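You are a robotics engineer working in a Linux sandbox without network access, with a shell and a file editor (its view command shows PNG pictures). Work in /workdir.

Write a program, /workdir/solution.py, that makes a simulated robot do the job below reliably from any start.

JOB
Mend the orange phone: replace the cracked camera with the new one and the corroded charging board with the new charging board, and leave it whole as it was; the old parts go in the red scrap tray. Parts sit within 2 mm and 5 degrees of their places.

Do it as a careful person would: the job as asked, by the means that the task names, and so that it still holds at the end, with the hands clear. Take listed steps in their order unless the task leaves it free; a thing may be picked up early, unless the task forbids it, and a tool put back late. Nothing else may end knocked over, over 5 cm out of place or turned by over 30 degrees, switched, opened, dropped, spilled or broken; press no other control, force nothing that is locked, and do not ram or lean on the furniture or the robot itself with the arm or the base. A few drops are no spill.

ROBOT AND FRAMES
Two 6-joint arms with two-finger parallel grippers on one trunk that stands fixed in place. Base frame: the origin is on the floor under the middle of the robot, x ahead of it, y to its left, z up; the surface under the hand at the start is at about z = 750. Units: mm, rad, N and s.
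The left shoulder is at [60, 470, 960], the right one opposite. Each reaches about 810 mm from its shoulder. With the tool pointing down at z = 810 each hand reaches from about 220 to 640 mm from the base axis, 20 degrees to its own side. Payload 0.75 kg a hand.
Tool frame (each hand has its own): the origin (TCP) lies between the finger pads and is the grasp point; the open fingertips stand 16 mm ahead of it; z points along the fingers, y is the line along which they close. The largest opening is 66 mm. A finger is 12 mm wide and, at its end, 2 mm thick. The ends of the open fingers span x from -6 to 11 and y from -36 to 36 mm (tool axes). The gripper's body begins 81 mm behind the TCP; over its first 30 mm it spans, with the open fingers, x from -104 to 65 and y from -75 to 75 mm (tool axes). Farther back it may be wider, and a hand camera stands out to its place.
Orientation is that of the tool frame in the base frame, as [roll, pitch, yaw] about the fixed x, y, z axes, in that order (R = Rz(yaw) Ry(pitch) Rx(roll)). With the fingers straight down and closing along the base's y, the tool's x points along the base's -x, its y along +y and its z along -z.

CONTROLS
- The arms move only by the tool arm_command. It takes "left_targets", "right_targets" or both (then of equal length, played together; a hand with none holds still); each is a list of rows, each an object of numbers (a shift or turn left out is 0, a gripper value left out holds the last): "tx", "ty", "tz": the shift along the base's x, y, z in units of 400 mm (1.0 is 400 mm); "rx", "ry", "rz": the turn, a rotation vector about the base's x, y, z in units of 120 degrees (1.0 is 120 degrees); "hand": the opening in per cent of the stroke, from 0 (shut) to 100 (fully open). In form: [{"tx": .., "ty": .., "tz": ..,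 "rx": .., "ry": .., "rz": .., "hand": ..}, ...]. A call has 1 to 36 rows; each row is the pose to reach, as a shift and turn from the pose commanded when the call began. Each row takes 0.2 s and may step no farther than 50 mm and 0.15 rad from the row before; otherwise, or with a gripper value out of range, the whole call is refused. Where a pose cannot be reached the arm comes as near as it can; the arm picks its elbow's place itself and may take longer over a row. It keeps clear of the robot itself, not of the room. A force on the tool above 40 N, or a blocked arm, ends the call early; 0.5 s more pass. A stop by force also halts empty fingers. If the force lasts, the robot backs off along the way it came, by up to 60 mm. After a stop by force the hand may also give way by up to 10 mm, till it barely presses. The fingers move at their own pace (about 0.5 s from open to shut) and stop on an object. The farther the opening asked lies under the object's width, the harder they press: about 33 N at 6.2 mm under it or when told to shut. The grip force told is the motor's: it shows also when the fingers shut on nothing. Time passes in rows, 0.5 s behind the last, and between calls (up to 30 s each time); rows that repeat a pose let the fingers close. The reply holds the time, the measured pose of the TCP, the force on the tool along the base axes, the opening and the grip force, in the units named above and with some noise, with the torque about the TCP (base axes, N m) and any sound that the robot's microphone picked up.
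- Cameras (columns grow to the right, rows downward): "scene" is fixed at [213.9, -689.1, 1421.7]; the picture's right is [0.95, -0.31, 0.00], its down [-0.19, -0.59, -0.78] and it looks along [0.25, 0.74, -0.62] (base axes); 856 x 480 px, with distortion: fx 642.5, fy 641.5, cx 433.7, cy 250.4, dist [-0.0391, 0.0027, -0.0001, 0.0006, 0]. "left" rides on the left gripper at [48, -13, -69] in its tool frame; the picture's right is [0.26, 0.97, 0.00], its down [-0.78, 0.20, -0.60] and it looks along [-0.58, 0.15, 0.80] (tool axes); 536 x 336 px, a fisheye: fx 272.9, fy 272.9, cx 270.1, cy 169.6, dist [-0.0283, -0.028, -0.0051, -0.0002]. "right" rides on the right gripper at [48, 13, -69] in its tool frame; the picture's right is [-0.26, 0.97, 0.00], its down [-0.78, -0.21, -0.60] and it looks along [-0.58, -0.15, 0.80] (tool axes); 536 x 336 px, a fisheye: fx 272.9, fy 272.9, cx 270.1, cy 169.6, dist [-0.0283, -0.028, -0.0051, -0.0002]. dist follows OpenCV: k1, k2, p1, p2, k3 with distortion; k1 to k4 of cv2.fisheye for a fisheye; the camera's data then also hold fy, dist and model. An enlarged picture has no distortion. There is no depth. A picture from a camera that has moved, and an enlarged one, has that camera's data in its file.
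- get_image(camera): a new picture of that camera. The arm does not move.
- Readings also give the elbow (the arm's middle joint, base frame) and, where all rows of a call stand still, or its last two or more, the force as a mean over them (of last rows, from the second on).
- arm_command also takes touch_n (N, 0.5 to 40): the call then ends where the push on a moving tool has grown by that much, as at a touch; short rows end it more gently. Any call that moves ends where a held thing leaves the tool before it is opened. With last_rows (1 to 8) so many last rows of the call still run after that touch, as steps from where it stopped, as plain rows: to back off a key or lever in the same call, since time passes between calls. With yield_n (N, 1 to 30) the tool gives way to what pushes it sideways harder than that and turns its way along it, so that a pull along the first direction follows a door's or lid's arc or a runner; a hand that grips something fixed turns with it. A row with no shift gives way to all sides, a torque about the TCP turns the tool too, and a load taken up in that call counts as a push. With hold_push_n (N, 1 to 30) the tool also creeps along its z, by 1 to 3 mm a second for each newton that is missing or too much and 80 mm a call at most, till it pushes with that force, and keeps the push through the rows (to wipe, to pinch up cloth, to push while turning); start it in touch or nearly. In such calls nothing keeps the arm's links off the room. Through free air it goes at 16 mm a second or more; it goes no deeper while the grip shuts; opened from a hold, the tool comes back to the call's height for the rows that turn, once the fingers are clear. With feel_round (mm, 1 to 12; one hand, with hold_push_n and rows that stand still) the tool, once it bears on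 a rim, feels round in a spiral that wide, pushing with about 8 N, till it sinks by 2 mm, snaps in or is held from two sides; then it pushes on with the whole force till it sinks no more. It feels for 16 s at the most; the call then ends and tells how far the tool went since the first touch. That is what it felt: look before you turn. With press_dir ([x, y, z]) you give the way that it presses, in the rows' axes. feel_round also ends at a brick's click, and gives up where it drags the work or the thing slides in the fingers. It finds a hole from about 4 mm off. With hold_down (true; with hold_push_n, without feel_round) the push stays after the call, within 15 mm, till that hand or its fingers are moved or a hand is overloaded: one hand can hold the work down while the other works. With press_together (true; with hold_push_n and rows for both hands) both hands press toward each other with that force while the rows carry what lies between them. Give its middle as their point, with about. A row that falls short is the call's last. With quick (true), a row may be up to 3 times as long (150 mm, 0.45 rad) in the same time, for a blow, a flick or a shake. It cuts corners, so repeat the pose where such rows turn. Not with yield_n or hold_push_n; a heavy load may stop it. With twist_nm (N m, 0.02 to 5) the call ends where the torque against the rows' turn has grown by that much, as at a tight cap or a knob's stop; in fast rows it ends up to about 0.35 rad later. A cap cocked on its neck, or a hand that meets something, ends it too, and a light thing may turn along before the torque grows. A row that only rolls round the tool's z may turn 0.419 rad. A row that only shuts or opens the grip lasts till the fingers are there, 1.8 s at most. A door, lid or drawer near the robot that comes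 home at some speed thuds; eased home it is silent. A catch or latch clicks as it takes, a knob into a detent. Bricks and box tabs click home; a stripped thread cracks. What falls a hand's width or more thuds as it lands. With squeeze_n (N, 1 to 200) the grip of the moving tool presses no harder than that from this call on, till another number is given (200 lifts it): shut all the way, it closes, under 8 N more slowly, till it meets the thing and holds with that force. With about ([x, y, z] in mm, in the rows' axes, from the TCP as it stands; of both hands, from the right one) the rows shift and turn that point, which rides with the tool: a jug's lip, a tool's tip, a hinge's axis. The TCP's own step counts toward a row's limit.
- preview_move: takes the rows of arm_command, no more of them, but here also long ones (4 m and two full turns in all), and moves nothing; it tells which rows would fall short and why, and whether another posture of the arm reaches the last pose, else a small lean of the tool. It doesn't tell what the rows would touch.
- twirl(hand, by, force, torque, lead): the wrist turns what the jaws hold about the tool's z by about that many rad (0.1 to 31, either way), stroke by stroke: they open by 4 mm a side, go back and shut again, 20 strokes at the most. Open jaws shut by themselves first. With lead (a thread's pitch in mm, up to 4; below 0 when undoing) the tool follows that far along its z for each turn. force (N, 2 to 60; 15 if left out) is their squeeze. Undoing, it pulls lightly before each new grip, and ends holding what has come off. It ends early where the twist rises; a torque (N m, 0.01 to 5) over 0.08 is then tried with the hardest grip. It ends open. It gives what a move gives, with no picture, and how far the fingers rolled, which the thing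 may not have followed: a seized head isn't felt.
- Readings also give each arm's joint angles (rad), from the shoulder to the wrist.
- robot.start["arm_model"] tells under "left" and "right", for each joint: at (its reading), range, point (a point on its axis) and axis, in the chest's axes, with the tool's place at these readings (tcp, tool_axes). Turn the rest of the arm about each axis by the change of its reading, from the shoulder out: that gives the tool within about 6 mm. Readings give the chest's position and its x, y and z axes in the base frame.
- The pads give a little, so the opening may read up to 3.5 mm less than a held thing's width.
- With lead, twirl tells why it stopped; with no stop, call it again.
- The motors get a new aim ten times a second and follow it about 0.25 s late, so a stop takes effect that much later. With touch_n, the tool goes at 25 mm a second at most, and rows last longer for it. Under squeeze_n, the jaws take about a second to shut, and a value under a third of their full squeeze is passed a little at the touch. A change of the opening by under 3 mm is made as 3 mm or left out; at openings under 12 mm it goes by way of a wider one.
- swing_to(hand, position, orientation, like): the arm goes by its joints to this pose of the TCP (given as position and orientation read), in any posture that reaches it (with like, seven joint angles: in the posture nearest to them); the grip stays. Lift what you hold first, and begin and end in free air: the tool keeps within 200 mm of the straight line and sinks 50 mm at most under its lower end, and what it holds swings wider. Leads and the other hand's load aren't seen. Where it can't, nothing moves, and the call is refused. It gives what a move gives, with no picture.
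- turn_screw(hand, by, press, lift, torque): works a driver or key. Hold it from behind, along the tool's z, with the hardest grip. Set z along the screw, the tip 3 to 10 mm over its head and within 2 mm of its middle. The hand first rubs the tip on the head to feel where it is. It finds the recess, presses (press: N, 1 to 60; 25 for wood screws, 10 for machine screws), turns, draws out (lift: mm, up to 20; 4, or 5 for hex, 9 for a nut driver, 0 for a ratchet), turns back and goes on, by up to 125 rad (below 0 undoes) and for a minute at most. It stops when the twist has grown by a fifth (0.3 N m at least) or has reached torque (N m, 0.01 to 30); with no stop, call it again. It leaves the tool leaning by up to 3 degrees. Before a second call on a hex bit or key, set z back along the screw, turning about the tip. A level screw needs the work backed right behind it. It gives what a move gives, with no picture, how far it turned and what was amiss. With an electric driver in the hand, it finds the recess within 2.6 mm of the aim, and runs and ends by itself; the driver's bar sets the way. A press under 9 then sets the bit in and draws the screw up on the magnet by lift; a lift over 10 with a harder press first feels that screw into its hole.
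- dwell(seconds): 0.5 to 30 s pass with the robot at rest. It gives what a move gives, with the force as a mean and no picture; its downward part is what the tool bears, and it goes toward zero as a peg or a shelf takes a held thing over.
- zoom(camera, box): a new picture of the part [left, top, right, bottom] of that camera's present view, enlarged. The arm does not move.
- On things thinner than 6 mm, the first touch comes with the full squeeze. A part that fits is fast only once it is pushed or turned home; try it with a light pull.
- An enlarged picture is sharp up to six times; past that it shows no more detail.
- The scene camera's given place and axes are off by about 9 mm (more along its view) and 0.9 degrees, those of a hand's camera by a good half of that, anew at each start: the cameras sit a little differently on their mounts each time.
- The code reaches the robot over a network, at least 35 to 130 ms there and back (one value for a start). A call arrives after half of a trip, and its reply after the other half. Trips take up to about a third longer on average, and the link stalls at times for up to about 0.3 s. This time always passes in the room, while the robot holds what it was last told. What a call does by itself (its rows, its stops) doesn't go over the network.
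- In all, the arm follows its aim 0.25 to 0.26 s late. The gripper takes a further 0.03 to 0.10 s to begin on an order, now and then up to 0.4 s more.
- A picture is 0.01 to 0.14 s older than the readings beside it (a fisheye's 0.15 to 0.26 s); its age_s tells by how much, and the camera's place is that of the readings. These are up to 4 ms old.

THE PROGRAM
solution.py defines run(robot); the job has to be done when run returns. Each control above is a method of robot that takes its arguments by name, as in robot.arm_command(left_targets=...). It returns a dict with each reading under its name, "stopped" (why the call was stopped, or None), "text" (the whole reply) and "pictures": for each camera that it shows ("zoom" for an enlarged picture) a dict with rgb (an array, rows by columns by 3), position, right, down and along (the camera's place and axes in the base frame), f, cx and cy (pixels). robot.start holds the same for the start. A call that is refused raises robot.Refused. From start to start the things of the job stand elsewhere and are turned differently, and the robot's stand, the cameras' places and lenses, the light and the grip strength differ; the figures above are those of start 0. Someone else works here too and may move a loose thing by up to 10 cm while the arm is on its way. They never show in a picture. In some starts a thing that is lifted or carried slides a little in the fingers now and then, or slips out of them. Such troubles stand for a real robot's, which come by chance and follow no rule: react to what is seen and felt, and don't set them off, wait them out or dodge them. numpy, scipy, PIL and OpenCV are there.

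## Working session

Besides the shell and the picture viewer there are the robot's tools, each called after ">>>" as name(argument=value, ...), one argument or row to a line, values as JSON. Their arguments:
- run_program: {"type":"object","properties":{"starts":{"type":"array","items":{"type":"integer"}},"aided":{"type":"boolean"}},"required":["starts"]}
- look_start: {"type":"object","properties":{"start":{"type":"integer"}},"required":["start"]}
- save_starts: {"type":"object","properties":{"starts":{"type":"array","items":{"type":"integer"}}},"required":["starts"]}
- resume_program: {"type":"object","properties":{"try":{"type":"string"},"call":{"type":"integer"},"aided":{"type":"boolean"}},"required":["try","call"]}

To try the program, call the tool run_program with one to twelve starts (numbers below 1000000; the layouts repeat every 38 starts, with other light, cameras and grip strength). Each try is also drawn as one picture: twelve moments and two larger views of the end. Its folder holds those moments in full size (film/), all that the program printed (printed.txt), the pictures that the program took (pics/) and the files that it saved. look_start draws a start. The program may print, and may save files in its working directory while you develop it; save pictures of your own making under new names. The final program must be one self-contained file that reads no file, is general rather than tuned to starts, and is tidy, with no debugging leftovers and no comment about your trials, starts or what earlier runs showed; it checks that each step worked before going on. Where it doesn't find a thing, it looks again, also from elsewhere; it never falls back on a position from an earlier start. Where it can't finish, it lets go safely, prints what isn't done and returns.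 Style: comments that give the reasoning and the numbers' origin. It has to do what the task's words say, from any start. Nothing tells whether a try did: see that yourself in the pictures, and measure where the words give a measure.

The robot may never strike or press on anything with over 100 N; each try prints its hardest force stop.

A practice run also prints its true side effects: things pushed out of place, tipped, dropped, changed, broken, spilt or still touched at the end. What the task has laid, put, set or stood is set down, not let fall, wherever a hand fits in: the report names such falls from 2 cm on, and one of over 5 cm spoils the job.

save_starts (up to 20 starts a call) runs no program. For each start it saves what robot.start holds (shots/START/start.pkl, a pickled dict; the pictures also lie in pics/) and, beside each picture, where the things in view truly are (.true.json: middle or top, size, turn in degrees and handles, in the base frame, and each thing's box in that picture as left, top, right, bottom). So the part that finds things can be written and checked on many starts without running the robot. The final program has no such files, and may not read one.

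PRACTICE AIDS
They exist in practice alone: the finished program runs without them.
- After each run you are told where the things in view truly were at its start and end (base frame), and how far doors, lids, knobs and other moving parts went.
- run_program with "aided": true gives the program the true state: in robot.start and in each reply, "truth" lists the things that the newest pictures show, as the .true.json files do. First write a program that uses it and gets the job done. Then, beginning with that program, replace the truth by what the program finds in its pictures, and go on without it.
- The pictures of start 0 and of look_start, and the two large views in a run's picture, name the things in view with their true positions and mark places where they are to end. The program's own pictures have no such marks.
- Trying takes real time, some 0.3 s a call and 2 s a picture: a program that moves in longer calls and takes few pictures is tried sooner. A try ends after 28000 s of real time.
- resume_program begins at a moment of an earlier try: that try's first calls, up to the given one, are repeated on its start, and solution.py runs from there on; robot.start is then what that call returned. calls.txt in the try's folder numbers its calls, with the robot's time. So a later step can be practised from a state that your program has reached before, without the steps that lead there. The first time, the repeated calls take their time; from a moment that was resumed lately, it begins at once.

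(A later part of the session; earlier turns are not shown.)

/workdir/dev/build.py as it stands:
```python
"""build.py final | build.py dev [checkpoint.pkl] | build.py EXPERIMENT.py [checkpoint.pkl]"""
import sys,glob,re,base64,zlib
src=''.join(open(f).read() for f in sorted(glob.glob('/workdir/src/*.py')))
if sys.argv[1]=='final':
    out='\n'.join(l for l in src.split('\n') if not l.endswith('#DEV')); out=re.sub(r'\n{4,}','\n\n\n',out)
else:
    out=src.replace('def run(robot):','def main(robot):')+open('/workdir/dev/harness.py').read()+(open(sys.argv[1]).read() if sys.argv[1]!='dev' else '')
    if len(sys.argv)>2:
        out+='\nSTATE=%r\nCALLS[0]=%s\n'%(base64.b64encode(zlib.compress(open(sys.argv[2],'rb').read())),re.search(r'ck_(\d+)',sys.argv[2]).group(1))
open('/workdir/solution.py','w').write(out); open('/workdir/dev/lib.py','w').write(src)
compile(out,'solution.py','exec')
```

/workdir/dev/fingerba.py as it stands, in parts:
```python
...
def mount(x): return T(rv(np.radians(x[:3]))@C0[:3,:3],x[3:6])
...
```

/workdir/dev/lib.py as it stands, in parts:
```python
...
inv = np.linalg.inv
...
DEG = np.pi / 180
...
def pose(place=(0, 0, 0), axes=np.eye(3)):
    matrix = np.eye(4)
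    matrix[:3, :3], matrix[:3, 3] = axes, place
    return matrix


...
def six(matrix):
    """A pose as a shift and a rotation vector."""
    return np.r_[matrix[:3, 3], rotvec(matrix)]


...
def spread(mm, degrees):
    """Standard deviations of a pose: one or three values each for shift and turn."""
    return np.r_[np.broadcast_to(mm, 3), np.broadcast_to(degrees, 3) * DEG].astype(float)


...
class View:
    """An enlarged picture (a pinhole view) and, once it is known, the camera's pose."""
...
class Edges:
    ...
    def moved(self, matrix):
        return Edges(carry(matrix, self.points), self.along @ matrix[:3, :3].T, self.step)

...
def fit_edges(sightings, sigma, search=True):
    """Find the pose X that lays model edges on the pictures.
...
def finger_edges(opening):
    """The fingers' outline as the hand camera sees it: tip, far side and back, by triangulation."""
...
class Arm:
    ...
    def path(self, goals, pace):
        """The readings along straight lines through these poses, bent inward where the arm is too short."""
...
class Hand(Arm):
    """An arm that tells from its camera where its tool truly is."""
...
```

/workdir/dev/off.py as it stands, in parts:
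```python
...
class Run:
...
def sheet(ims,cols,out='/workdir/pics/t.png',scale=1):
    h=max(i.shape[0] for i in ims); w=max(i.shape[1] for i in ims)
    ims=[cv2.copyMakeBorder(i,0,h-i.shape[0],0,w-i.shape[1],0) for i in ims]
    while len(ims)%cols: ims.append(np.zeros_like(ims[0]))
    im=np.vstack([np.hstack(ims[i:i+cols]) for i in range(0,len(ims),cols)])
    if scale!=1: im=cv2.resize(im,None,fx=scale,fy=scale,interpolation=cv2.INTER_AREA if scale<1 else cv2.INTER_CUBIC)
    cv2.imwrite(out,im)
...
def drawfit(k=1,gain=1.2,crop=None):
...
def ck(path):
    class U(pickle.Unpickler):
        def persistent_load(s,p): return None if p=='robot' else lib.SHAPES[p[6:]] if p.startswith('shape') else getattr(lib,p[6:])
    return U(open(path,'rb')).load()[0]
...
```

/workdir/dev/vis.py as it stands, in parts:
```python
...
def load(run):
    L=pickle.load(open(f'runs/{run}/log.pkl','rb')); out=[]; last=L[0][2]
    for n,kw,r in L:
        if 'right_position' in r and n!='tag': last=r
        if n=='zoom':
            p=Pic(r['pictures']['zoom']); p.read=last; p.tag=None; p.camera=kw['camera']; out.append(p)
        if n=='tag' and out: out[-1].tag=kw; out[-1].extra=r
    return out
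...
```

```bash
cd /workdir && printf 'LIMIT[0] = 175\n' > dev/x7.py && python3 dev/build.py dev/x7.py && cat src/c_vision.py
```

```text
# ---------------------------------------------------------------- vision

def tone(rgb):
    """Colours on a scale on which an edge is about as strong in shade as in light."""
    return np.log(np.asarray(rgb, np.float32) + 25)


class View:
    """An enlarged picture (a pinhole view) and, once it is known, the camera's pose."""

    def __init__(self, picture):
        self.rgb = np.ascontiguousarray(picture["rgb"])
        self.f = picture["f"]
        self.centre = np.array([picture["cx"], picture["cy"]])
        axes = np.c_[picture["right"], picture["down"], picture["along"]]
        self.pose = pose(picture["position"], Rotation.from_matrix(axes).as_matrix())
        self.soft = cv2.GaussianBlur(self.rgb.astype(np.float32), (0, 0), 0.8)

    def pixels(self, points):
        """Project points that are given in the camera's frame."""
        return self.centre + self.f * points[..., :2] / np.maximum(points[..., 2:], 1e-3)

    def rays(self, pixels):
        return np.concatenate([(pixels - self.centre) / self.f, np.ones_like(pixels[..., :1])], -1)

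    def inside(self, pixels, margin):
        return ((pixels > margin) & (pixels < np.array(self.rgb.shape[1::-1]) - 1 - margin)).all(-1)

    def sample(self, pixels):
        pixels = pixels.astype(np.float32)
        return cv2.remap(self.soft, pixels[..., 0], pixels[..., 1], cv2.INTER_CUBIC,
                         borderMode=cv2.BORDER_REPLICATE)

    def without(self, things):
        """The picture with a border of one pixel; that and what these (shape, pose) hide is NaN."""
        picture = np.pad(self.soft, ((1, 1), (1, 1), (0, 0)), constant_values=np.nan)
        for shape, place in things:
            for corners in shape.blocks:
                outline = np.clip(self.pixels(carry(inv(self.pose) @ place, corners)) + 1, -1e4, 1e4)
                cv2.fillConvexPoly(picture, cv2.convexHull(np.rint(outline).astype(np.int32)), (np.nan,) * 3)
        return picture

    def cells(self, points):
        """The rows and columns of that bordered picture for points in the camera's frame."""
        cells = np.clip(self.pixels(points) + 1.5, 0, np.array(self.rgb.shape[1::-1]) + 1).astype(np.int32)
        return cells[..., 1], cells[..., 0]


class Edges:
    """Points on edges, with each edge's direction and the step in tone across it.

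    The step is the tone to the right of the direction, as the camera sees it, less the tone to
    its left. Zero stands for a step of any kind, NaN for a thin light line.
    """

    def __init__(self, points=(), along=(), step=()):
        self.points, self.along, self.step = (np.reshape(a, (-1, 3)) for a in (points, along, step))

    @classmethod
    def line(cls, start, end, step, pitch, trim=0.4):
        """Points a pitch apart along a straight edge, short of its corners."""
        start, end = np.array(start, float), np.array(end, float)
        length = norm(end - start)
        count = max(1, int(round((length - 2 * trim) / pitch)))
        trim = min(trim, length / 2)
        places = trim + (np.arange(count) + 0.5) / count * (length - 2 * trim)
        along = unit(end - start)
        return cls(start + places[:, None] * along, np.tile(along, (count, 1)), np.tile(step, (count, 1)))

    @classmethod
    def join(cls, many):
        many = [cls()] + list(many)
        return cls(*(np.vstack([getattr(e, name) for e in many]) for name in ("points", "along", "step")))

    def moved(self, matrix):
        return Edges(carry(matrix, self.points), self.along @ matrix[:3, :3].T, self.step)

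    def only(self, chosen):
        return Edges(self.points[chosen], self.along[chosen], self.step[chosen])

    def __len__(self):
        return len(self.points)


PROFILE_STEP = 0.5  # px between the samples of a profile across an edge
BLOOM = 0.3  # px; light spills over an edge by about this much, which the fit must not take for nearness


def edge_profiles(view, to_camera, edges, reach):
    """Look across each edge in the picture.

    Returns for each offset up to reach (px) how well it matches the edge, from 0 to 1, the raw
    response for exact peaks and which side is lighter; then how the edge would move across
    itself with a shift of its point.
    """
    points = carry(to_camera, edges.points)
    pixels = view.pixels(points)
    along = unit(view.pixels(points + 0.01 * edges.along @ to_camera[:3, :3].T) - pixels)
    across = np.c_[-along[:, 1], along[:, 0]]
    offsets = np.arange(-reach - 2, reach + 2.1, PROFILE_STEP)
    line = pixels[:, None] + offsets[None, :, None] * across[:, None]
    colour = sum(view.sample(line + k * along[:, None]) for k in (-1.5, 0, 1.5)) / 3
    # The edge lies where the colour itself changes fastest; brightness only scales that.
    slope = (colour[:, 5:-3] - colour[:, 3:-5]) / (colour.mean(2, keepdims=True)[:, 4:-4] + 25)
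    change = tone(colour[:, 8:]) - tone(colour[:, :-8])
    wanted = unit(np.nan_to_num(edges.step))[:, None]
    known = wanted.any(2)
    agrees = np.where(known, (unit(change) * wanted).sum(2), 0.8)
    response = norm(colour[:, 5:-3] - colour[:, 3:-5], axis=2) * (agrees > 0.2)
    strength = norm(slope, axis=2) * np.clip(agrees, 0, 1) ** 2
    strength = strength ** 2 / (strength ** 2 + 0.06 ** 2)  # grain gives steps of about 0.02
    thin = np.isnan(edges.step[:, 0])
    grey = tone(colour[thin, :, :2].mean(2))
    response[thin] = 2 * grey[:, 4:-4] - grey[:, 8:] - grey[:, :-8]
    flanks = np.clip(grey[:, 4:-4] - np.maximum(grey[:, 8:], grey[:, :-8]), 0, None)
    strength[thin] = flanks ** 2 / (flanks ** 2 + 0.015 ** 2)  # the grid is only 10 % lighter
    strength *= view.inside(line[:, 4:-4], 2)
    slide = np.c_[across, -(across * points[:, :2]).sum(1) / points[:, 2]] * view.f / points[:, 2:]
    return strength, response, np.tanh(change.mean(2) / 0.3) * ~thin[:, None], slide


def fit_edges(sightings, sigma, search=True):
    """Find the pose X that lays model edges on the pictures.

    Each sighting is (view, A, edges), where A @ X takes the edges into that camera's frame.
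    X is expected within sigma of no change at all. Returns X and the share of the edge points
    that were found.
    """
    sightings, found = [s for s in sightings if len(s[2])], np.eye(4)
    if not sightings:
        return found, 0.0

    def look(reach):
        parts = []
        for view, ahead, edges in sightings:
            strength, response, lighter, slide = edge_profiles(view, ahead @ found, edges, reach)
            slide = slide @ ahead[:3, :3]
            jacobian = np.c_[slide, np.cross(carry(found, edges.points), slide)]
            parts.append((strength, response, jacobian, lighter, np.isnan(edges.step[:, 0])))
        strength, response, *rest = map(np.concatenate, zip(*parts))
        peak = np.zeros(response.shape, bool)
        peak[:, 1:-1] = (response[:, 1:-1] > response[:, :-2]) & (response[:, 1:-1] >= response[:, 2:])
        return strength * peak, response, *rest

    wander = np.percentile(norm(look(1)[2] * sigma, axis=1), 80)  # px
    if search and wander > 1.5:
        strength, _, jacobian, *_ = look(int(min(60, 3 * wander + 3)))
        found = small(best_shift(strength, jacobian, sigma, wander)) @ found
    firmness = np.r_[sigma, BLOOM] ** -2.0
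    for width in (3, 2, 1.5, 1, 1, 0.8):  # px; what misses by more counts little
        reach = int(2 * width + 2)
        strength, response, jacobian, lighter, thin = look(reach)
        offsets = np.arange(strength.shape[1]) * PROFILE_STEP - reach
        best = np.clip((strength / (1 + (offsets / (1.5 * width)) ** 2)).argmax(1), 1, len(offsets) - 2)
        rows = np.arange(len(best))
        before, top, after = (response[rows, best + k] for k in (-1, 0, 1))
        miss = offsets[best] + PROFILE_STEP * np.clip(
            0.5 * (after - before) / np.maximum(2 * top - before - after, 1e-6), -1, 1)
        jacobian, step = np.c_[jacobian, -lighter[rows, best]], np.zeros(7)
        for _ in range(4):
            left = miss - jacobian @ step
            # Neighbouring points share their errors, so each counts as if it were good to 1 px;
            # the grid is printed to 0.15 mm only and counts less still.
            weight = strength[rows, best] / (1 + (left / width) ** 2) ** 2 * np.where(thin, 0.3, 1)
            normal = jacobian.T @ (jacobian * weight[:, None]) + np.diag(firmness)
            step = np.linalg.solve(normal, jacobian.T @ (weight * miss) - np.r_[six(found), 0] * firmness)
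        found = small(step[:6]) @ found
    hit = (strength[rows, best] > 0.3) & (abs(left) < 1.3)
    note("fit", sightings, found, hit, left, step[6])  #DEV
    return found, hit.mean()


def best_shift(strength, jacobian, sigma, wander):
    """The small change of pose that most edge points vote for, sought from coarse to fine."""
    chance = np.random.default_rng(0)
    keep = chance.permutation(len(strength))[:400]
    strength, jacobian = strength[keep].astype(np.float32), jacobian[keep]
    middle = strength.shape[1] // 2
    rows = np.arange(len(strength))
    tries = np.vstack([np.zeros(6), chance.normal(size=(3000, 6)) * sigma * 1.3])
    blur = max(wander / 3, 1.5)
    while True:
        radius = int(2 * blur / PROFILE_STEP)
        padded = np.pad(strength, ((0, 0), (radius, radius)))
        votes = np.max([padded[:, k:k + strength.shape[1]] / (1 + ((k - radius) * PROFILE_STEP / blur) ** 2)
                        for k in range(2 * radius + 1)], 0)
        votes -= votes.mean(1, keepdims=True)  # a point among many edges tells little
        shape = np.linalg.cholesky(inv(jacobian.T @ jacobian / len(rows) / blur ** 2 * 8 + np.diag(sigma ** -2.0)))
        for _ in range(3):
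            places = np.clip(np.rint(tries @ jacobian.T / PROFILE_STEP).astype(int) + middle, 0, 2 * middle)
            score = votes[rows, places].mean(1) - 0.004 * ((tries / sigma) ** 2).sum(1)
            best = tries[np.argsort(-score)[:40]]
            tries = np.vstack([best, np.repeat(best, 25, 0) + chance.normal(size=(1000, 6)) @ shape.T])
        if blur <= 1.5:
            return best[0]
        blur = max(blur / 2, 1.5)


def is_mat(rgb):
    """The mat is sky blue; ratios of the colours hold in shade too, and the board's blue has less green."""
    red, green, blue = np.moveaxis(rgb + 4.0, -1, 0)
    return (blue > 1.18 * red) & (green > 1.12 * red) & (green > 0.62 * blue) & (blue > 50)


def is_red(rgb):
    """The tray's red has more blue than the phone's orange, and less than the pad's pink."""
    red, green, blue = np.moveaxis(rgb + 4.0, -1, 0)
    return (red > 1.6 * green) & (blue < 1.25 * green) & (blue > 0.62 * green)
```

>>> run_program(
  starts=[37],
  aided=true,
)

```text
start 37: the program ran to its end; ended at 315 s after 176 calls; force stops 0; side effects: none; picture: runs/046_start37/film.png
truly, at the start (base frame, mm): phone chassis middle [450.0, -94.0, 782.0], turned -90.0 degrees; new camera middle [401.0, 51.0, 764.0], turned -90.0 degrees; new charging board middle [339.0, 51.0, 763.0], turned -90.0 degrees; phone back middle [450.0, -94.0, 786.0], turned -90.0 degrees; red scrap tray top [509.0, 44.0, 754.0], turned 175.0 degrees; battery cell middle [325.0, -355.0, 763.0], turned -90.0 degrees; battery cell middle [325.0, -389.0, 763.0], turned -90.0 degrees; contact plate middle [440.0, -400.0, 762.0], turned -90.0 degrees; battery cell middle [325.0, -423.0, 763.0], turned -90.0 degrees; battery cell middle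 [325.0, -457.0, 763.0], turned -90.0 degrees; cell spacer middle [545.0, -400.0, 760.0], turned -90.0 degrees; scrap tray middle [509.0, 44.0, 760.0], turned 175.0 degrees; battery cell middle [325.0, -491.0, 763.0], turned -90.0 degrees; cleaning caddy middle [450.0, 247.0, 761.0], turned -90.0 degrees; battery cell middle [325.0, -525.0, 763.0], turned -90.0 degrees
truly, at the end (base frame, mm): phone chassis middle [450.0, -94.0, 782.0], turned -90.0 degrees; new camera middle [401.0, 51.0, 764.0], turned -90.0 degrees; new charging board middle [339.0, 51.0, 763.0], turned -90.0 degrees; mainboard cover middle [496.0, -94.0, 786.0], turned -90.0 degrees; speaker housing middle [332.0, -142.0, 753.0], turned -64.0 degrees; slim battery middle [330.0, -214.0, 752.0], turned -90.0 degrees; phone back middle [450.0, -199.0, 753.0], turned -90.0 degrees; cracked camera middle [501.0, -77.0, 786.0], turned -90.0 degrees; corroded charging board middle [428.0, -94.0, 785.0], turned -90.0 degrees; red scrap tray top [509.0, 44.0, 754.0], turned 175.0 degrees; scrap tray middle [509.0, 44.0, 760.0], turned 175.0 degrees; leaflet middle [754.0, -22.0, 883.0], turned -95.0 degrees; cell spacer middle [545.0, -400.0, 760.0], turned -90.0 degrees; contact plate middle [440.0, -400.0, 762.0], turned -90.0 degrees; battery cell middle [325.0, -355.0, 763.0], turned -90.0 degrees; cleaning caddy middle [450.0, 247.0, 761.0], turned -90.0 degrees
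Trying again: the fingers have missed the speaker housing
EXC KeyError('limit')
```

```bash
cd /workdir && cut -c1-190 runs/046_start37/out.txt | grep -v "^\[[0-9]*\] spot" | head -150
```

```text
[9] mount [ 47.17  14.92 -78.78] [0.26 0.14 0.63] 0.75
[10] located right [ 329.58 -189.21   97.54] [2.98 8.3  2.34] [-2.43 -1.61  3.44] 0.91
[13] located right [ 385.63 -152.24  116.83] [ 0.18 -0.54 -0.65] [-0.12  0.03 -0.11] 0.94
[16] located right [407.04 -90.47 104.88] [0.55 0.82 0.41] [ 0.06  0.   -0.  ] 0.98
[19] located right [ 425.79 -125.37  104.91] [-0.24 -0.7  -0.16] [-0.07 -0.02 -0.01] 0.95
[19] inspected phone back [452.62 -87.3   32.13] yaw -0.0 tilt 0.9 |true [ 0.  0. 33.] 0 0 0.95
[22] located right [411.16 -74.95  80.53] [-0.05  0.26  0.31] [-0.03 -0.   -0.01] 0.97
[25] located right [449.51 -99.16  80.72] [-0.25 -0.45 -0.35] [-0.03 -0.06  0.01] 0.98
[28] located right [427.06 -87.53  81.27] [0.04 0.2  0.18] [-0.05  0.03  0.03] 0.97
[28] phone [452.52 -87.25  -0.  ] -0.10870242049456438 0.8754927726675427
[31] located right [338.7    4.15 115.57] [ 0.08 -0.32 -0.13] [ 0.23  0.06 -0.03] 0.72
[35] located right [359.72  39.45  66.31] [0.16 0.15 0.47] [0.09 0.18 0.01] 0.77
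[39] located right [389.33  25.36  64.04] [ 0.23 -0.2  -0.13] [-0.18 -0.07 -0.04] 0.78
[39] inspected new camera [-49.1  144.37  11.02] yaw 90.2 tilt 0.5 |true [-49. 145.  11.] 0 0 0.97
[42] located right [307.65  43.45  71.28] [-0.04 -0.43  0.19] [ 0.12  0.07 -0.02] 0.8
[45] located right [329.87  20.86  71.42] [-0.04  0.12 -0.02] [ 0.11 -0.08  0.02] 0.76
[45] inspected new charging board [-110.46  144.32   11.01] yaw 0.1 tilt 0.3 |true [-111.  145.   11.] 0 0 0.95
[48] located right [390.46  15.39 112.13] [ 0.08  0.25 -0.04] [-0.25  0.01 -0.03] 0.82
[51] located right [462.69 -46.78 111.78] [-0.91  1.    0.5 ] [-0.28 -0.01 -0.01] 0.88
[51] inspected scrap tray [ 58.25 137.64   0.8 ] yaw -4.8 tilt 0.4 |true [ 59. 138.   0.] 265 0 0.99
[51] ==== STEP 12 phone back aside real 135
[51] PLAN aside right grip [0. 0.] 0 lean 0 phone back [   0.2 -105.    -0. ] yaw -0.0 tilt 0.0  1.3
[54] located right [456.43 -87.7   76.43] [ 0.42 -0.6   0.24] [ 0.41  0.16 -0.06] 0.84
[54] see phone back [ 0.01  0.01 33.07] yaw 0.0 tilt 0.1 off [ 0.01  0.01 -0.03] |true [ 0.  0. 33.] 0 0 0.85
[57] located right [454.89 -87.22  61.26] [-0.16  0.32  0.11] [-0.04  0.11  0.04] 0.81
[57] see phone back [ 0.    0.01 33.07] yaw 0.0 tilt 0.1 off [ 0.    0.01 -0.03] |true [ 0.  0. 33.] 0 0 0.83
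[64]       settle 6 [ 0.12 -1.17  2.94] [-0.02  0.09  0.14]
[65]    down [-1.07  0.81 -0.97] [ 0.25 -0.08 -0.16]
[66]       settle 1 [ 0.64 -0.87  0.17] [-0.07 -0.08  0.14]
[67] gripped 63.2 [0.17 1.   0.08]
[69] located right [455.15 -85.59  50.43] [ 0.   -0.21 -0.78] [-0.15 -0.26  0.06] 0.96
[69] load phone back [ 0.7   0.32 32.89] yaw -0.3 tilt 0.7 off [ 0.7   0.32 -0.21] |true [ 0.  0. 33.] 0 0 0.71 [ 0.49 -1.37  0.51 -0.31  0.92 -0.24]
[70]    TEXT ['heard: pop']
[75] located right [455.14 -86.08  61.35] [ 0.2  -0.07 -0.07] [-0.11  0.02 -0.05] 0.98
[75] load phone back [ 0.68 -0.24 44.14] yaw -0.5 tilt 0.7 off [ 0.68 -0.24 11.04] |true [ 0. -1. 45.] 0 0 0.77 [ 0.01 -0.04  0.32  0.21 -0.1   0.02]
[78] located right [ 455.39 -190.95   43.45] [0.01 0.12 0.02] [ 0.13 -0.03  0.14] 0.85
[78] load phone back [   1.31 -105.     26.18] yaw 0.3 tilt 0.6 |true [   1. -106.   25.] 1 1 0.76 [-0.09 -0.05 -0.02  0.21 -0.08  0.05]
[79]       settle 0 [-0.68 -1.   -0.82] [-0.38  0.36  0.1 ]
[83] laid 1.3331119221996879
[87] located right [ 455.21 -190.82   40.86] [-0.03  0.07  0.22] [ 0.04 -0.07 -0.  ] 0.88
[87] see phone back [   0.14 -105.05   -0.23] yaw 0.3 tilt 0.1 |true [   0. -105.    0.] 0 0 0.98
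[87] ==== STEP 11 battery aside real 224
[87] PLAN aside right grip [-5.  0.] 0 lean 0 battery [-119.77 -120.23   -0.  ] yaw -0.0 tilt 0.0  1.9
[90] located right [450.68 -87.83  75.38] [-0.02  0.26 -0.34] [-0.21 -0.01 -0.26] 0.91
[90] see battery [-4.95  0.06 33.44] yaw -0.0 tilt 0.0 off [ 0.05  0.06 -0.06] |true [-5.  0. 34.] 0 0 0.90
[93] located right [450.55 -87.65  60.8 ] [-0.39 -0.58 -0.67] [-0.04  0.07 -0.01] 0.9
[93] see battery [-4.92  0.08 33.44] yaw -0.1 tilt 0.0 off [ 0.08  0.08 -0.06] |true [-5.  0. 34.] 0 0 0.89
[96]       settle 2 [-0.58 -0.35  0.03] [-0.04  0.15  0.13]
[97]    down [0.07 0.94 0.75] [ 0.32 -0.19 -0.22]
[97]       settle 0 [-0.07 -0.94 -0.75] [-0.32  0.19  0.22]
[98]    TEXT ['heard: pop']
[98] gripped 52.9 [ 0.61 -2.86  0.52]
[100] located right [451.96 -88.89  52.9 ] [0.66 0.28 0.63] [ 0.16  0.14 -0.01] 0.87
[100] load battery [-4.17 -3.34 34.75] yaw 0.1 tilt 1.8 off [ 0.83 -3.34  1.25] |true [-5. -3. 34.] 0 2 0.90 [-0.46 -1.82  0.1  -1.92 -0.24  0.56]
[104] located right [452.75 -88.68  67.09] [-0.11 -0.08  0.09] [-0.14 -0.02  0.08] 0.9
[104] load battery [-3.22 -3.17 48.73] yaw 0.2 tilt 2.2 off [ 1.78 -3.17 15.23] |true [-4. -3. 49.] 0 2 0.95 [ 0.08 -0.02 -0.2  -0.33 -0.18 -0.02]
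[107] located right [ 335.69 -206.04   43.27] [0.17 0.09 0.24] [ 0.16 -0.1   0.26] 0.91
[107] load battery [-120.32 -120.02   24.94] yaw -0.1 tilt 0.1 |true [-121. -120.   25.] 0 0 0.94 [-0.01  0.02  0.03  0.08 -0.05  0.  ]
[110]       settle 2 [-0.11 -0.8  -0.21] [-0.31  0.15  0.09]
[114] laid 1.297427850215378
[118] located right [ 337.96 -204.22   42.72] [0.13 0.11 0.24] [ 0.03  0.07 -0.14] 0.92
[118] see battery [-118.75 -119.68   -0.29] yaw -0.2 tilt 0.1 |true [-120. -120.    0.] 0 0 0.92
[118] ==== STEP 10 speaker housing aside real 295
[118] PLAN aside right grip [-50.7   0. ] 0 lean 0 speaker housing [-119.91  -45.23   -0.  ] yaw 30.0 tilt 0.0  4.2
[121] located right [404.36 -88.38  72.63] [-0.29  0.17 -0.57] [-0.23 -0.02 -0.12] 0.94
[121] see speaker housing [-50.66  -0.04  33.13] yaw 0.2 tilt 0.0 off [-0.01 -0.04  0.03] |true [-51.   0.  33.] 0 0 0.93
[124] located right [403.52 -88.69  60.56] [-0.14  0.02 -0.16] [ 0.02 -0.02 -0.11] 0.95
[124] see speaker housing [-50.66  -0.03  33.14] yaw 0.2 tilt 0.0 off [-0.01 -0.03  0.04] |true [-51.   0.  33.] 0 0 0.94
[131]       settle 6 [-0.6  -0.45  0.18] [-0.04  0.3  -0.08]
[132]    down [0.64 0.89 0.11] [ 0.28 -0.38  0.16]
[132]       settle 0 [-0.64 -0.89 -0.11] [-0.28  0.38 -0.16]
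[133]    TEXT ['heard: pop']
[133] gripped 59.3 [-0.07 -0.31  0.11]
[133] MISHAP the fingers have missed the speaker housing
[134]    TEXT ['heard: snap']
[139] located right [377.4  -90.45  74.42] [ 0.24 -0.23  0.43] [0.23 0.1  0.15] 0.9
[142] located right [ 388.45 -109.54   74.43] [0.   0.48 0.7 ] [-0.49  0.14 -0.14] 0.84
[142] inspected speaker housing [-51.1   -0.55  33.96] yaw -0.2 tilt 0.6 off [-0.45 -0.55  0.86] |true [-51.   0.  33.] 0 0 0.87
[142] PLAN aside right grip [-50.7   0. ] 0 lean 0 speaker housing [-119.91  -45.23   -0.  ] yaw 30.0 tilt 0.0  5.7
[145] located right [404.16 -87.44  74.82] [-0.01 -0.18 -0.89] [ 0.37 -0.24  0.18] 0.95
[145] see speaker housing [-51.07  -0.51  33.85] yaw -0.1 tilt 0.5 off [-0.42 -0.51  0.75] |true [-51.   0.  33.] 0 0 0.92
[148] located right [405.01 -86.34  62.32] [-0.02 -0.22  0.21] [ 0.02 -0.04 -0.03] 0.96
[148] see speaker housing [-51.03  -0.51  33.75] yaw -0.1 tilt 0.5 off [-0.38 -0.51  0.65] |true [-51.   0.  33.] 0 0 0.88
[149]       settle 0 [0.09 0.28 0.95] [-0.02 -0.13  0.02]
[150]    down [0.77 0.52 1.24] [ 0.43 -0.25  0.01]
[151]       settle 1 [-0.73 -0.37 -0.46] [-0.03 -0.04  0.02]
[152]    TEXT ['heard: pop']
[152] gripped 57.3 [0.01 1.39 1.3 ]
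[154] located right [405.21 -85.74  53.26] [-0.12  0.02 -0.14] [-0.05  0.07  0.05] 0.95
[154] load speaker housing [-50.86   1.24  34.87] yaw 0.0 tilt 0.7 off [-0.21  1.24  1.77] |true [-51.   0.  34.] 0 0 0.63 [ 0.29 -0.02 -0.04 -0.12 -0.26  0.1 ]
[158] located right [405.34 -84.87  66.4 ] [ 0.03  0.14 -0.14] [-0.06 -0.14  0.03] 0.92
[158] load speaker housing [-50.44   2.14  47.5 ] yaw -0.0 tilt 0.8 off [ 0.21  2.14 14.4 ] |true [-51.   0.  48.] 0 0 0.64 [ 0.28 -0.   -0.5  -0.08 -0.47  0.02]
[161] located right [ 334.78 -130.03   42.85] [ 0.07 -0.02  0.26] [-0.08  0.05  0.06] 0.83
[161] load speaker housing [-120.29  -44.53   23.34] yaw 29.9 tilt 0.9 |true [-120.  -46.   24.] 30 1 0.63 [ 0.33 -0.   -0.64 -0.03 -0.79  0.02]
[162]       settle 0 [-0.54 -0.62 -0.82] [-0.11  0.07 -0.3 ]
[163] laid -0.2953883929907235
[167] located right [ 334.54 -130.24   41.36] [ 0.1   0.06 -0.01] [ 0.01 -0.09 -0.01] 0.81
[167] see speaker housing [-117.56  -48.2    -0.01] yaw 26.1 tilt 0.0 |true [-118.  -48.    0.] 26 0 0.98
[167] ==== STEP 9 mainboard cover aside real 413
[167] PLAN aside right grip [46.  0.] 0 lean 0 mainboard cover [  30.31 -164.94   -0.  ] yaw 90.0 tilt 0.0  5.3
[170] located right [501.3  -87.1   74.74] [-0.34 -0.18 -0.2 ] [ 0.26  0.13 -0.2 ] 0.97
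[170] see mainboard cover [46.04 -0.   33.07] yaw 0.0 tilt 0.0 off [ 0.04 -0.   -0.03] |true [46.  0. 33.] 0 0 0.95
[173] located right [500.76 -86.52  62.42] [-0.   -0.12 -0.15] [-0.02 -0.07 -0.05] 0.97
[173] see mainboard cover [46.04 -0.01 33.02] yaw 0.1 tilt 0.0 off [ 0.04 -0.01 -0.08] |true [46.  0. 33.] 0 0 0.98
[176]       settle 2 [0.1  0.22 1.46] [-0.03  0.05 -0.01]
[176] Traceback (most recent call last):
  File "solution.py", line 1815, in main
    job.bring(*steps[0])
    ~~~~~~~~~^^^^^^^^^^^
  File "solution.py", line 1767, in bring
    self.pick(part, grip)
    ~~~~~~~~~^^^^^^^^^^^^
  File "solution.py", line 1555, in pick
    hand.sink(gap(hand.tool, over(0))[2])
    ~~~~~~~~~^^^^^^^^^^^^^^^^^^^^^^^^^^^^
  File "solution.py", line 962, in sink
    self.follow([self.q + share * turn for share in (0.35, 0.7, 1)], free=False, least=1e-4)
    ~~~~~~~~~~~^^^^^^^^^^^^^^^^^^^^^^^^^^^^^^^^^^^^^^^^^^^^^^^^^^^^^^^^^^^^^^^^^^^^^^^^^^^^^
  File "solution.py", line 904, in follow
    self.send(aims + [aims[-1]], opening)
    ~~~~~~~~~^^^^^^^^^^^^^^^^^^^^^^^^^^^^
  File "solution.py", line 870, in send
    reply = self.call(self.robot.arm_command, **{self.side + "_targets": rows})
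  File "solution.py", line 839, in call
    reply = control(**arguments)
  File "solution.py", line 1840, in g
    if CALLS[0] > LIMIT[0]: raise KeyError('limit')
                            ^^^^^^^^^^^^^^^^^^^^^^^
KeyError: 'limit'

During handling of the above exception, another exception occurred:

Traceback (most recent call last):
  File "solution.py", line 1910, in run
    try: experiment(robot)
         ~~~~~~~~~~^^^^^^^
  File "solution.py", line 1902, in experiment
    if STATE is None: return main(robot)
                             ~~~~^^^^^^^
  File "solution.py", line 1825, in main
    job.withdraw()
    ~~~~~~~~~~~~^^
  File "solution.py", line 1802, in withdraw
    self.hand.park()
    ~~~~~~~~~~~~~~^^
  File "solution.py", line 1030, in park
    self.move(shifted(self.tool, (0, 0, SWING_HEIGHT - self.tool[2, 3])))
    ~~~~~~~~~^^^^^^^^^^^^^^^^^^^^^^^^^^^^^^^^^^^^^^^^^^^^^^^^^^^^^^^^^^^^
  File "solution.py", line 927, in move
    self.follow(self.path(goals, pace), opening, free)
```

```bash
cd /workdir && ls runs/045_start37/pics | head -20; cat runs/045_start37/pics/$(ls runs/045_start37/pics | grep json | sed -n 4p); grep -h "mount" runs/04[1-4]*/out.txt | cut -c1-120 | head -60
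```

```text
000_left.json
000_left.png
000_right.json
000_right.png
000_scene.json
000_scene.png
006_zoom.json
006_zoom.png
007_zoom.json
007_zoom.png
009_zoom.json
009_zoom.png
010_zoom.json
010_zoom.png
011_zoom.json
011_zoom.png
014_zoom.json
014_zoom.png
015_zoom.json
015_zoom.png
{"position": [280.8, -222.6, 914.6], "right": [-0.4879, 0.873, 0.0001], "down": [0.6984, 0.3903, 0.5998], "along": [0.5235, 0.2926, -0.8001], "f": 229.8, "cx": 268.1, "cy": 302.0, "age_s": 0.161}[9] mount [ 40.58  11.3  -67.6 ] [-0.19  0.23  0.02] 0.9138888888888889
[9] mount [ 51.08   8.13 -72.86] [-0.21  0.36  0.48] 0.95
[345] mount [ 56.38  -8.39 -73.46] [-0.27  0.18  0.03] 0.9402777777777778
[9] mount [ 47.78   8.64 -69.33] [-0.33 -0.03  0.23] 0.9180555555555555
[566] mount [ 41.58 -10.87 -71.73] [0.08 0.09 0.57] 0.9263888888888889
[9] mount [ 54.65   9.4  -75.71] [-0.1   0.01  0.13] 0.8777777777777778
[367] mount [ 43.81 -14.2  -69.41] [0.48 0.   0.17] 0.9041666666666667
[9] mount [ 47.81  16.97 -72.29] [-0.29 -0.07  0.05] 0.9777777777777777
[9] mount [ 52.42  16.09 -59.9 ] [0.03 0.17 0.46] 0.8819444444444444
[9] mount [ 42.5   10.56 -61.74] [-0.54  0.39  0.44] 0.9722222222222222
[197] mount [ 50.48 -12.5  -71.43] [0.24 0.21 0.33] 0.9888888888888889
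[9] mount [ 53.02  16.65 -72.43] [-0.35  0.13 -0.32] 0.8791666666666667
[9] mount [ 55.91  10.58 -79.08] [-0.5   0.31 -0.33] 0.8597222222222223
[9] mount [ 49.19  15.13 -66.15] [-0.11  0.43  0.05] 0.8680555555555556
[446] mount [ 38.98  -8.08 -55.35] [ 0.32 -0.1   0.35] 0.9027777777777778
[9] mount [ 42.95  15.48 -60.01] [-0.55 -0.01 -0.42] 0.9833333333333333
[9] mount [ 54.37  13.2  -75.86] [-0.28  0.08  0.07] 0.8847222222222222
[9] mount [ 45.4    8.23 -67.97] [-0.16  0.17 -0.19] 0.9472222222222222
[339] mount [ 56.56 -11.62 -71.83] [0.55 0.41 0.26] 0.9458333333333333
[9] mount [ 48.61  15.69 -72.09] [0.14 0.47 0.41] 0.9375
[344] mount [ 45.82 -13.61 -70.11] [ 0.04 -0.21  0.75] 0.9583333333333334
[9] mount [ 40.1    9.47 -66.81] [-0.35  0.09 -0.41] 0.9555555555555556
[408] mount [ 59.37 -16.57 -75.64] [ 0.28  0.42 -0.19] 0.9083333333333333
[9] mount [ 56.47  11.43 -67.97] [-0.14  0.81 -0.65] 0.9611111111111111
[9] mount [ 50.65  16.98 -65.79] [ 0.1   0.52 -1.05] 0.9916666666666667
[417] mount [ 51.33 -14.34 -72.06] [-0.59  0.5  -0.23] 0.9861111111111112
[9] mount [ 53.42  12.89 -76.36] [ 0.12  0.73 -0.29] 0.9833333333333333
[441] mount [ 57.15  -9.75 -71.09] [0.44 0.17 0.31] 0.9763888888888889
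[9] mount [ 46.22  15.89 -71.09] [0.11 0.05 0.12] 0.8833333333333333
[411] mount [ 54.96 -19.35 -68.24] [ 0.24  0.43 -0.36] 0.8180555555555555
[9] mount [ 43.72  13.53 -65.23] [-0.05  0.64 -0.75] 0.9416666666666667
[258] mount [ 42.97 -14.37 -65.65] [ 0.35  0.97 -0.3 ] 0.9416666666666667
```

```bash
cd /workdir && grep -n "def finger_edges" -B32 -A50 src/c_wshapes.py | sed -n 1,130p; cat src/c_xmodel.py | sed -n 1,70p
```

```text
# ---------------------------------------------------------------- what the things look like

GRID = 25.0  # the mat's squares
STROKE = 66.0
TIP = 16.0  # the fingertips' place along the tool's z
TIPS = np.array([3.1, 0, TIP])  # their middle; they are 10 mm wide
MAT, ORANGE, DARK, GREY = (90, 160, 205), (255, 130, 55), (35, 35, 38), (95, 95, 95)
RED, WHITE, STEEL, GREEN = (215, 55, 45), (235, 230, 225), (190, 180, 165), (45, 85, 60)
BLUE, COPPER, YELLOW = (35, 75, 170), (215, 125, 35), (235, 200, 70)


def finger_edges(opening):
    """The fingers' outline as the hand camera sees it: tip, far side and back, by triangulation."""
    edges = []
    for side in (-1, 1):
        def point(x, y, z):
            return x, side * (opening / 2 + y), z
        lines = [(point(8.16, 0, TIP), point(-1.94, 0, TIP)),
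                 (point(-1.94, 0, TIP), point(-14.73, 3.55, -20)),
                 (point(12.69, 15.1, -10), point(8.16, 1.28, TIP))]
        edges += [Edges.line(*line[::-side], (-1, -1, -1), pitch) for line, pitch in zip(lines, (0.4, 1.0, 1.0))]
    return Edges.join(edges)


def finger_shape(opening):
    """What the fingers hide, with a little to spare."""
    blocks = []
    for side in (-1, 1):
        low, high = ring(-2.6, 8.9, -0.6, 2.2, TIP + 0.6), ring(-29.5, 23, 6.5, 45, -58)
        blocks.append([(rim + [0, opening / 2, 0]) * [1, side, 1] for rim in (low, high)] + [None])
    return Shape("fingers", *blocks)


def hand_points(opening):
    """Points on the fingers' edges, the hand camera and the gripper's body, to keep clear of things."""
    rises = np.array([0, 2, 4, 7, 10, 14, 18, 23, 28, 34, 42])[:, None, None]
    section = np.array([(0, 0), (0.5, 0), (1, 0), (0, 1), (0.25, 1), (0.5, 1), (0.75, 1), (1, 1)])
    across, outward = section.T[:, None, :, None]
    x = -2 + 10.2 * across + rises * (0.53 * across - 0.36)
    y = (opening / 2 + 0.1 * rises + outward * (2 + 0.42 * rises)) * np.array([-1, 1])
    fingers = np.stack(np.broadcast_arrays(x, y, TIP - rises), -1).reshape(-1, 3)
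    return np.vstack([fingers, ring(26, 70, -35, 35, -66, 20), ring(-104, 65, -75, 75, -81)])


def grid_edges(middle, half):
    """The mat's lines in a square round a place."""
    lines = []
    for k in (0, 1):
        for place in np.arange(GRID * np.ceil((middle[k] - half) / GRID), middle[k] + half, GRID):
            ends = np.array([[place, middle[1 - k] - half, 0], [place, middle[1 - k] + half, 0]])
            lines.append(Edges.line(*(ends[:, [1, 0, 2]] if k else ends), [np.nan] * 3, 4.0))
    return Edges.join(lines)


def mirrored(*blocks, axis=1):
    """These blocks and their mirror images."""
    flip = np.where(np.arange(3) == axis, -1, 1)
    return blocks + tuple((low * flip, high * flip, colour) for low, high, colour in blocks)


def label(x, y, z, colour):
    """A flat patch of colour."""
    return block(x, y, (z - 0.1, z), colour)


# The phone's parts as they sit in it, measured by triangulation from many hand-camera pictures:
# the origin lies on the mat under the phone's middle, and x points to the camera's end.
HOLDER = Shape(
```

```bash
cd /workdir && python3 - <<'E'
import cv2,numpy as np
ims=[cv2.imread(f'runs/045_start37/pics/{n:03d}_zoom.png') for n in (6,7,9,10)]
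print([i.shape for i in ims])
h=max(i.shape[0] for i in ims); w=max(i.shape[1] for i in ims)
ims=[cv2.copyMakeBorder(i,0,h-i.shape[0],0,w-i.shape[1],0) for i in ims]
cv2.imwrite('pics/t.png',np.vstack([np.hstack(ims[:2]),np.hstack(ims[2:])]))
E
```

```text
[(536, 536, 3), (536, 536, 3), (536, 536, 3), (536, 536, 3)]
```

View /workdir/pics/t.png

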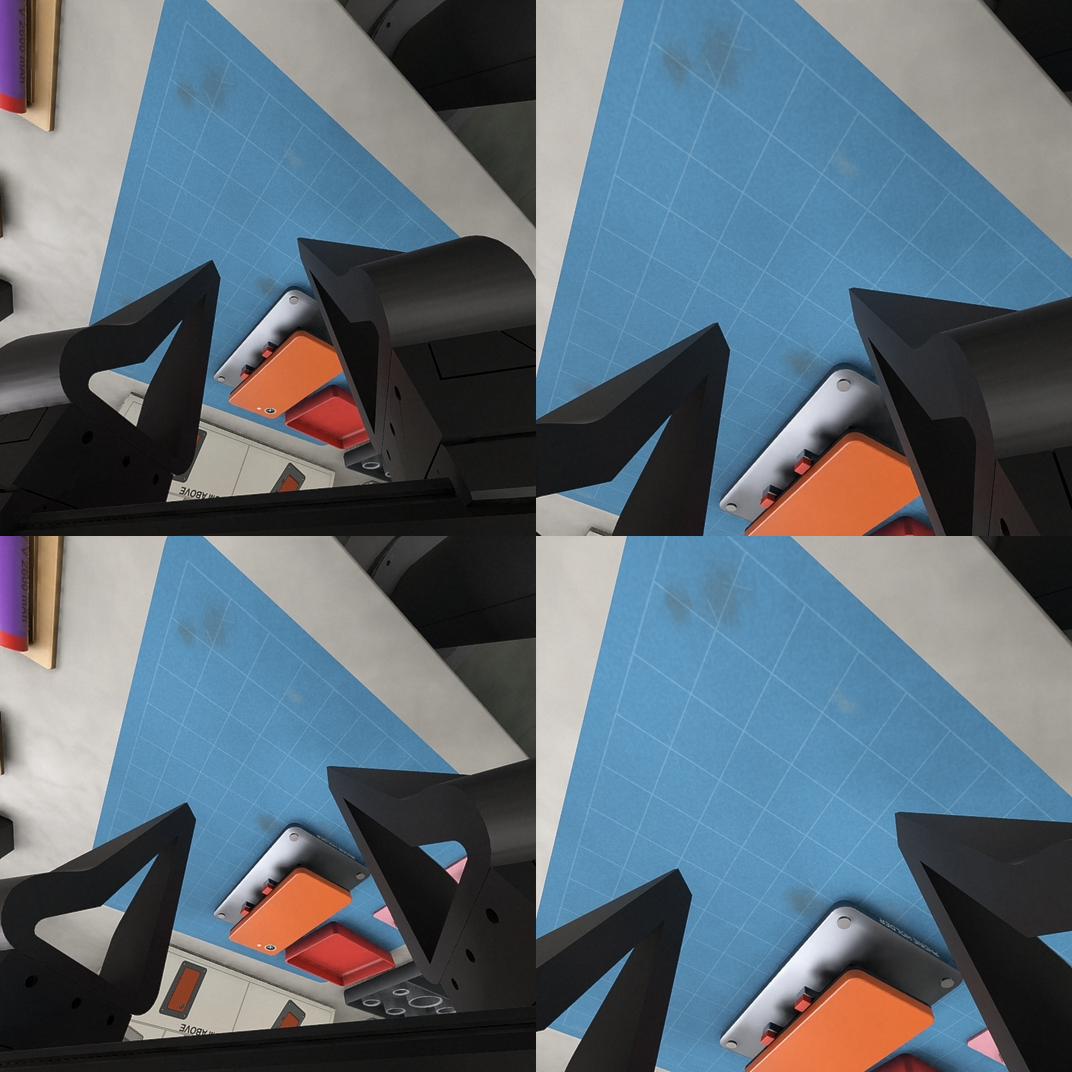

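```bash
cd /workdir && cat > dev/cal1.py <<'E'
import sys; sys.path.insert(0,'/workdir/dev')
from off import *
import json
R=Run('046_start37')
print([ (n,R.replies[n][0],R.replies[n][2].get('right_opening')) for n in range(1,11)])
def mount0(side,run):
    j=json.load(open(f'/workdir/runs/{run}/pics/000_{side}.json')); return j
# the given mount: camera pose in the tool frame from a reply with a picture
r=R.replies[4][2]; 
def given(R,n,side):
    r=R.replies[n][2]; reading=pose(r[side+'_position'],Rotation.from_euler('xyz',r[side+'_orientation']).as_matrix()); return reading
v=R.views[5]
import pickle
J=ck('/workdir/runs/046_start37/ck_51.pkl'); print(J.hands[0].mount.round(3))
print(R.replies[5][2].keys())
E
python3 dev/cal1.py; ls shots | tr '\n' ' '; sed -n 1,40p dev/fingerba.py
```

```text
[(1, 'swing_to', 66.0), (2, 'swing_to', 66.0), (3, 'arm_command', 66.0), (4, 'arm_command', 40.0), (5, 'zoom', None), (6, 'zoom', None), (7, 'arm_command', 66.0), (8, 'zoom', None), (9, 'zoom', None), (10, 'zoom', None)]
[[ -0.24  -0.78  -0.58  47.17]
 [  0.97  -0.2   -0.14  14.92]
 [ -0.01  -0.6    0.8  -78.78]
 [  0.     0.     0.     1.  ]]
dict_keys(['stopped', 'text', '0.84 times; it has an f, cx and cy of its own', 'truth', 'pictures'])
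0 1 10 11 12 13 14 15 16 17 18 19 2 3 4 5 6 7 8 9 import sys; sys.path.insert(0,'dev')
from vis import *
from scipy.ndimage import map_coordinates
C0=T(rv(np.array([-449.4,-582.7,1758.5])/1000),[47.5,12.6,-70.2])
roll={'004_start0':(.27,.2,40.12,12.98),'004_start1':(.11,-.14,55.05,12.32),'004_start3':(.08,-.26,45.07,12.26)}
pics={r:load(r)[:8] for r in roll}
def mount(x): return T(rv(np.radians(x[:3]))@C0[:3,:3],x[3:6])
def lines(g,o):
    out=[]
    for s in (-1,1):
        f=lambda x,y,z:[x,s*(o/2+g[0]+y),z]
        out+=[(f(g[1],0,16+g[9]),f(g[2],0,16-g[9]),s,1),(f(g[2]+g[10],0,16),f(g[3],g[4],-20),s,1),(f(g[5],g[6],16),f(g[7],g[8],-10),s,-1)]
    return out
g=np.array([0,6,-6,-12,0,6,1.2,18,12,0,0.])
X={r:np.array([v[0],v[1],0,v[2],v[3],-70]) for r,v in roll.items()}
# hand-picked points for a first guess
p0,p4=pics['004_start0'][0],pics['004_start0'][4]
clicks=[(p0,0,(183,261)),(p0,0,(192,280)),(p0,1,(192,280)),(p0,1,(138,495)),(p0,2,(182,260)),(p0,2,(0,363)),(p0,3,(346,218)),(p0,3,(346,244)),(p0,4,(346,244)),(p0,4,(500,492)),(p0,5,(347,217)),(p0,5,(536,217)),
(p4,0,(235,248)),(p4,0,(242,268)),(p4,1,(242,268)),(p4,1,(212,500)),(p4,2,(234,247)),(p4,2,(90,322)),(p4,3,(284,234)),(p4,3,(286,255)),(p4,4,(286,255)),(p4,4,(360,500)),(p4,5,(285,233)),(p4,5,(400,241))]
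obs=[('004_start0',p,k,np.array([uv],float)) for p,k,uv in clicks]
R=list(roll)
def res(x):
    g=x[:11]; o=[]
    for r,p,k,uv in obs:
        m=x[11+6*R.index(r):][:6]; a,b=p.proj(np.array(lines(g,p.read['right_opening'])[k][:2]),mount(m)); t=(b-a)/np.linalg.norm(b-a)
        o.append((uv-a)@np.array([-t[1],t[0]]))
    for i,r in enumerate(R):
        m=x[11+6*i:][:6]; v=roll[r]; o.append(np.r_[(m[:2]-v[:2])*20,m[2]*1,(m[3:5]-v[2:])*10,(m[5]+70)*.02])
    o.append(np.r_[g[9]*10,g[10]*300,(g[1]-g[5])*300,(g[6]-1.2)*3])
    return np.concatenate(o)
x=np.r_[g,np.concatenate(list(X.values()))]
x=least_squares(res,x).x; print(x[:11],x[11:].reshape(3,6))
for rng in (40,25,14,10,6,3,2):
    obs=[]
    for i,r in enumerate(R):
        for p in pics[r][:6]:
            G=cv2.GaussianBlur(p.rgb.astype(np.float32).mean(2),(0,0),.7)
            for k,(A,B,s,sg) in enumerate(lines(x[:11],p.read['right_opening'])):
                if k>2 and p.read['right_opening']<30: continue
                a,b=p.proj(np.array([A,B]),mount(x[11+6*i:][:6])); L=np.linalg.norm(b-a); t=(b-a)/L; n=np.array([-t[1],t[0]])*s*sg*-1
```

>>> save_starts(
  starts=[37],
)

```text
shots/37: start.pkl, pics/000_scene.true.json, pics/000_right.true.json, pics/000_left.true.json
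```

```bash
cd /workdir && cat > dev/cal1.py <<'E'
import sys; sys.path.insert(0,'/workdir/dev')
from off import *
import json
S=pickle.load(open('/workdir/shots/37/start.pkl','rb'))
class Rb: start=S
H=Hand(Rb,'right',[])
print('given',H.mount[:3,3])
def fromfile(run,n):
    j=json.load(open(f'/workdir/runs/{run}/pics/{n:03d}_zoom.json')); j['rgb']=cv2.imread(f'/workdir/runs/{run}/pics/{n:03d}_zoom.png')[:,:,::-1]; v=View(j); v.call=n; return v
corner=pose(H.mount[:3,3]); ahead=inv(H.mount)@corner
ims=[]
for run in ('045_start37','046_start37'):
    V=[fromfile(run,n) for n in (6,7,9,10)]
    sight=[(v,ahead,finger_edges(o).moved(inv(corner))) for v,o in zip(V,(40,40,66,66))]
    found,share=fit_edges(sight,spread((6,4,5),.5))
    print(run,inv(ahead@found@inv(corner))[:3,3],six(found)[3:]/DEG,share)
    ims+=drawfit(1,1.6)[1::2]
    for k in range(3):
        sight=[(v,a@found,e) for v,a,e in sight]; ahead2=sight[0][1]
        found,share=fit_edges(sight,spread((3,2,3),.5))
        print('   again',inv(ahead2@found@inv(corner))[:3,3],six(inv(ahead)@ahead2@found)[3:]/DEG,share)
sheet(ims,2,scale=1.3)
E
python3 dev/cal1.py
```

```text
given [ 50.06  12.51 -68.97]
045_start37 [ 47.16  14.98 -78.72] [0.22 0.14 0.62] 0.7486111111111111
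   again [ 48.03  17.05 -81.94] [0.29 0.07 0.04] 0.9486111111111111
   again [ 48.02  17.11 -81.93] [0.27 0.07 0.03] 0.9486111111111111
   again [ 48.02  17.11 -81.93] [0.27 0.07 0.02] 0.9486111111111111
046_start37 [ 47.17  14.92 -78.78] [0.26 0.14 0.63] 0.75
   again [ 48.03  17.04 -81.95] [0.3  0.07 0.05] 0.9486111111111111
   again [ 48.01  17.09 -81.94] [0.28 0.06 0.03] 0.95
   again [ 48.01  17.1  -81.94] [0.27 0.06 0.03] 0.95
```

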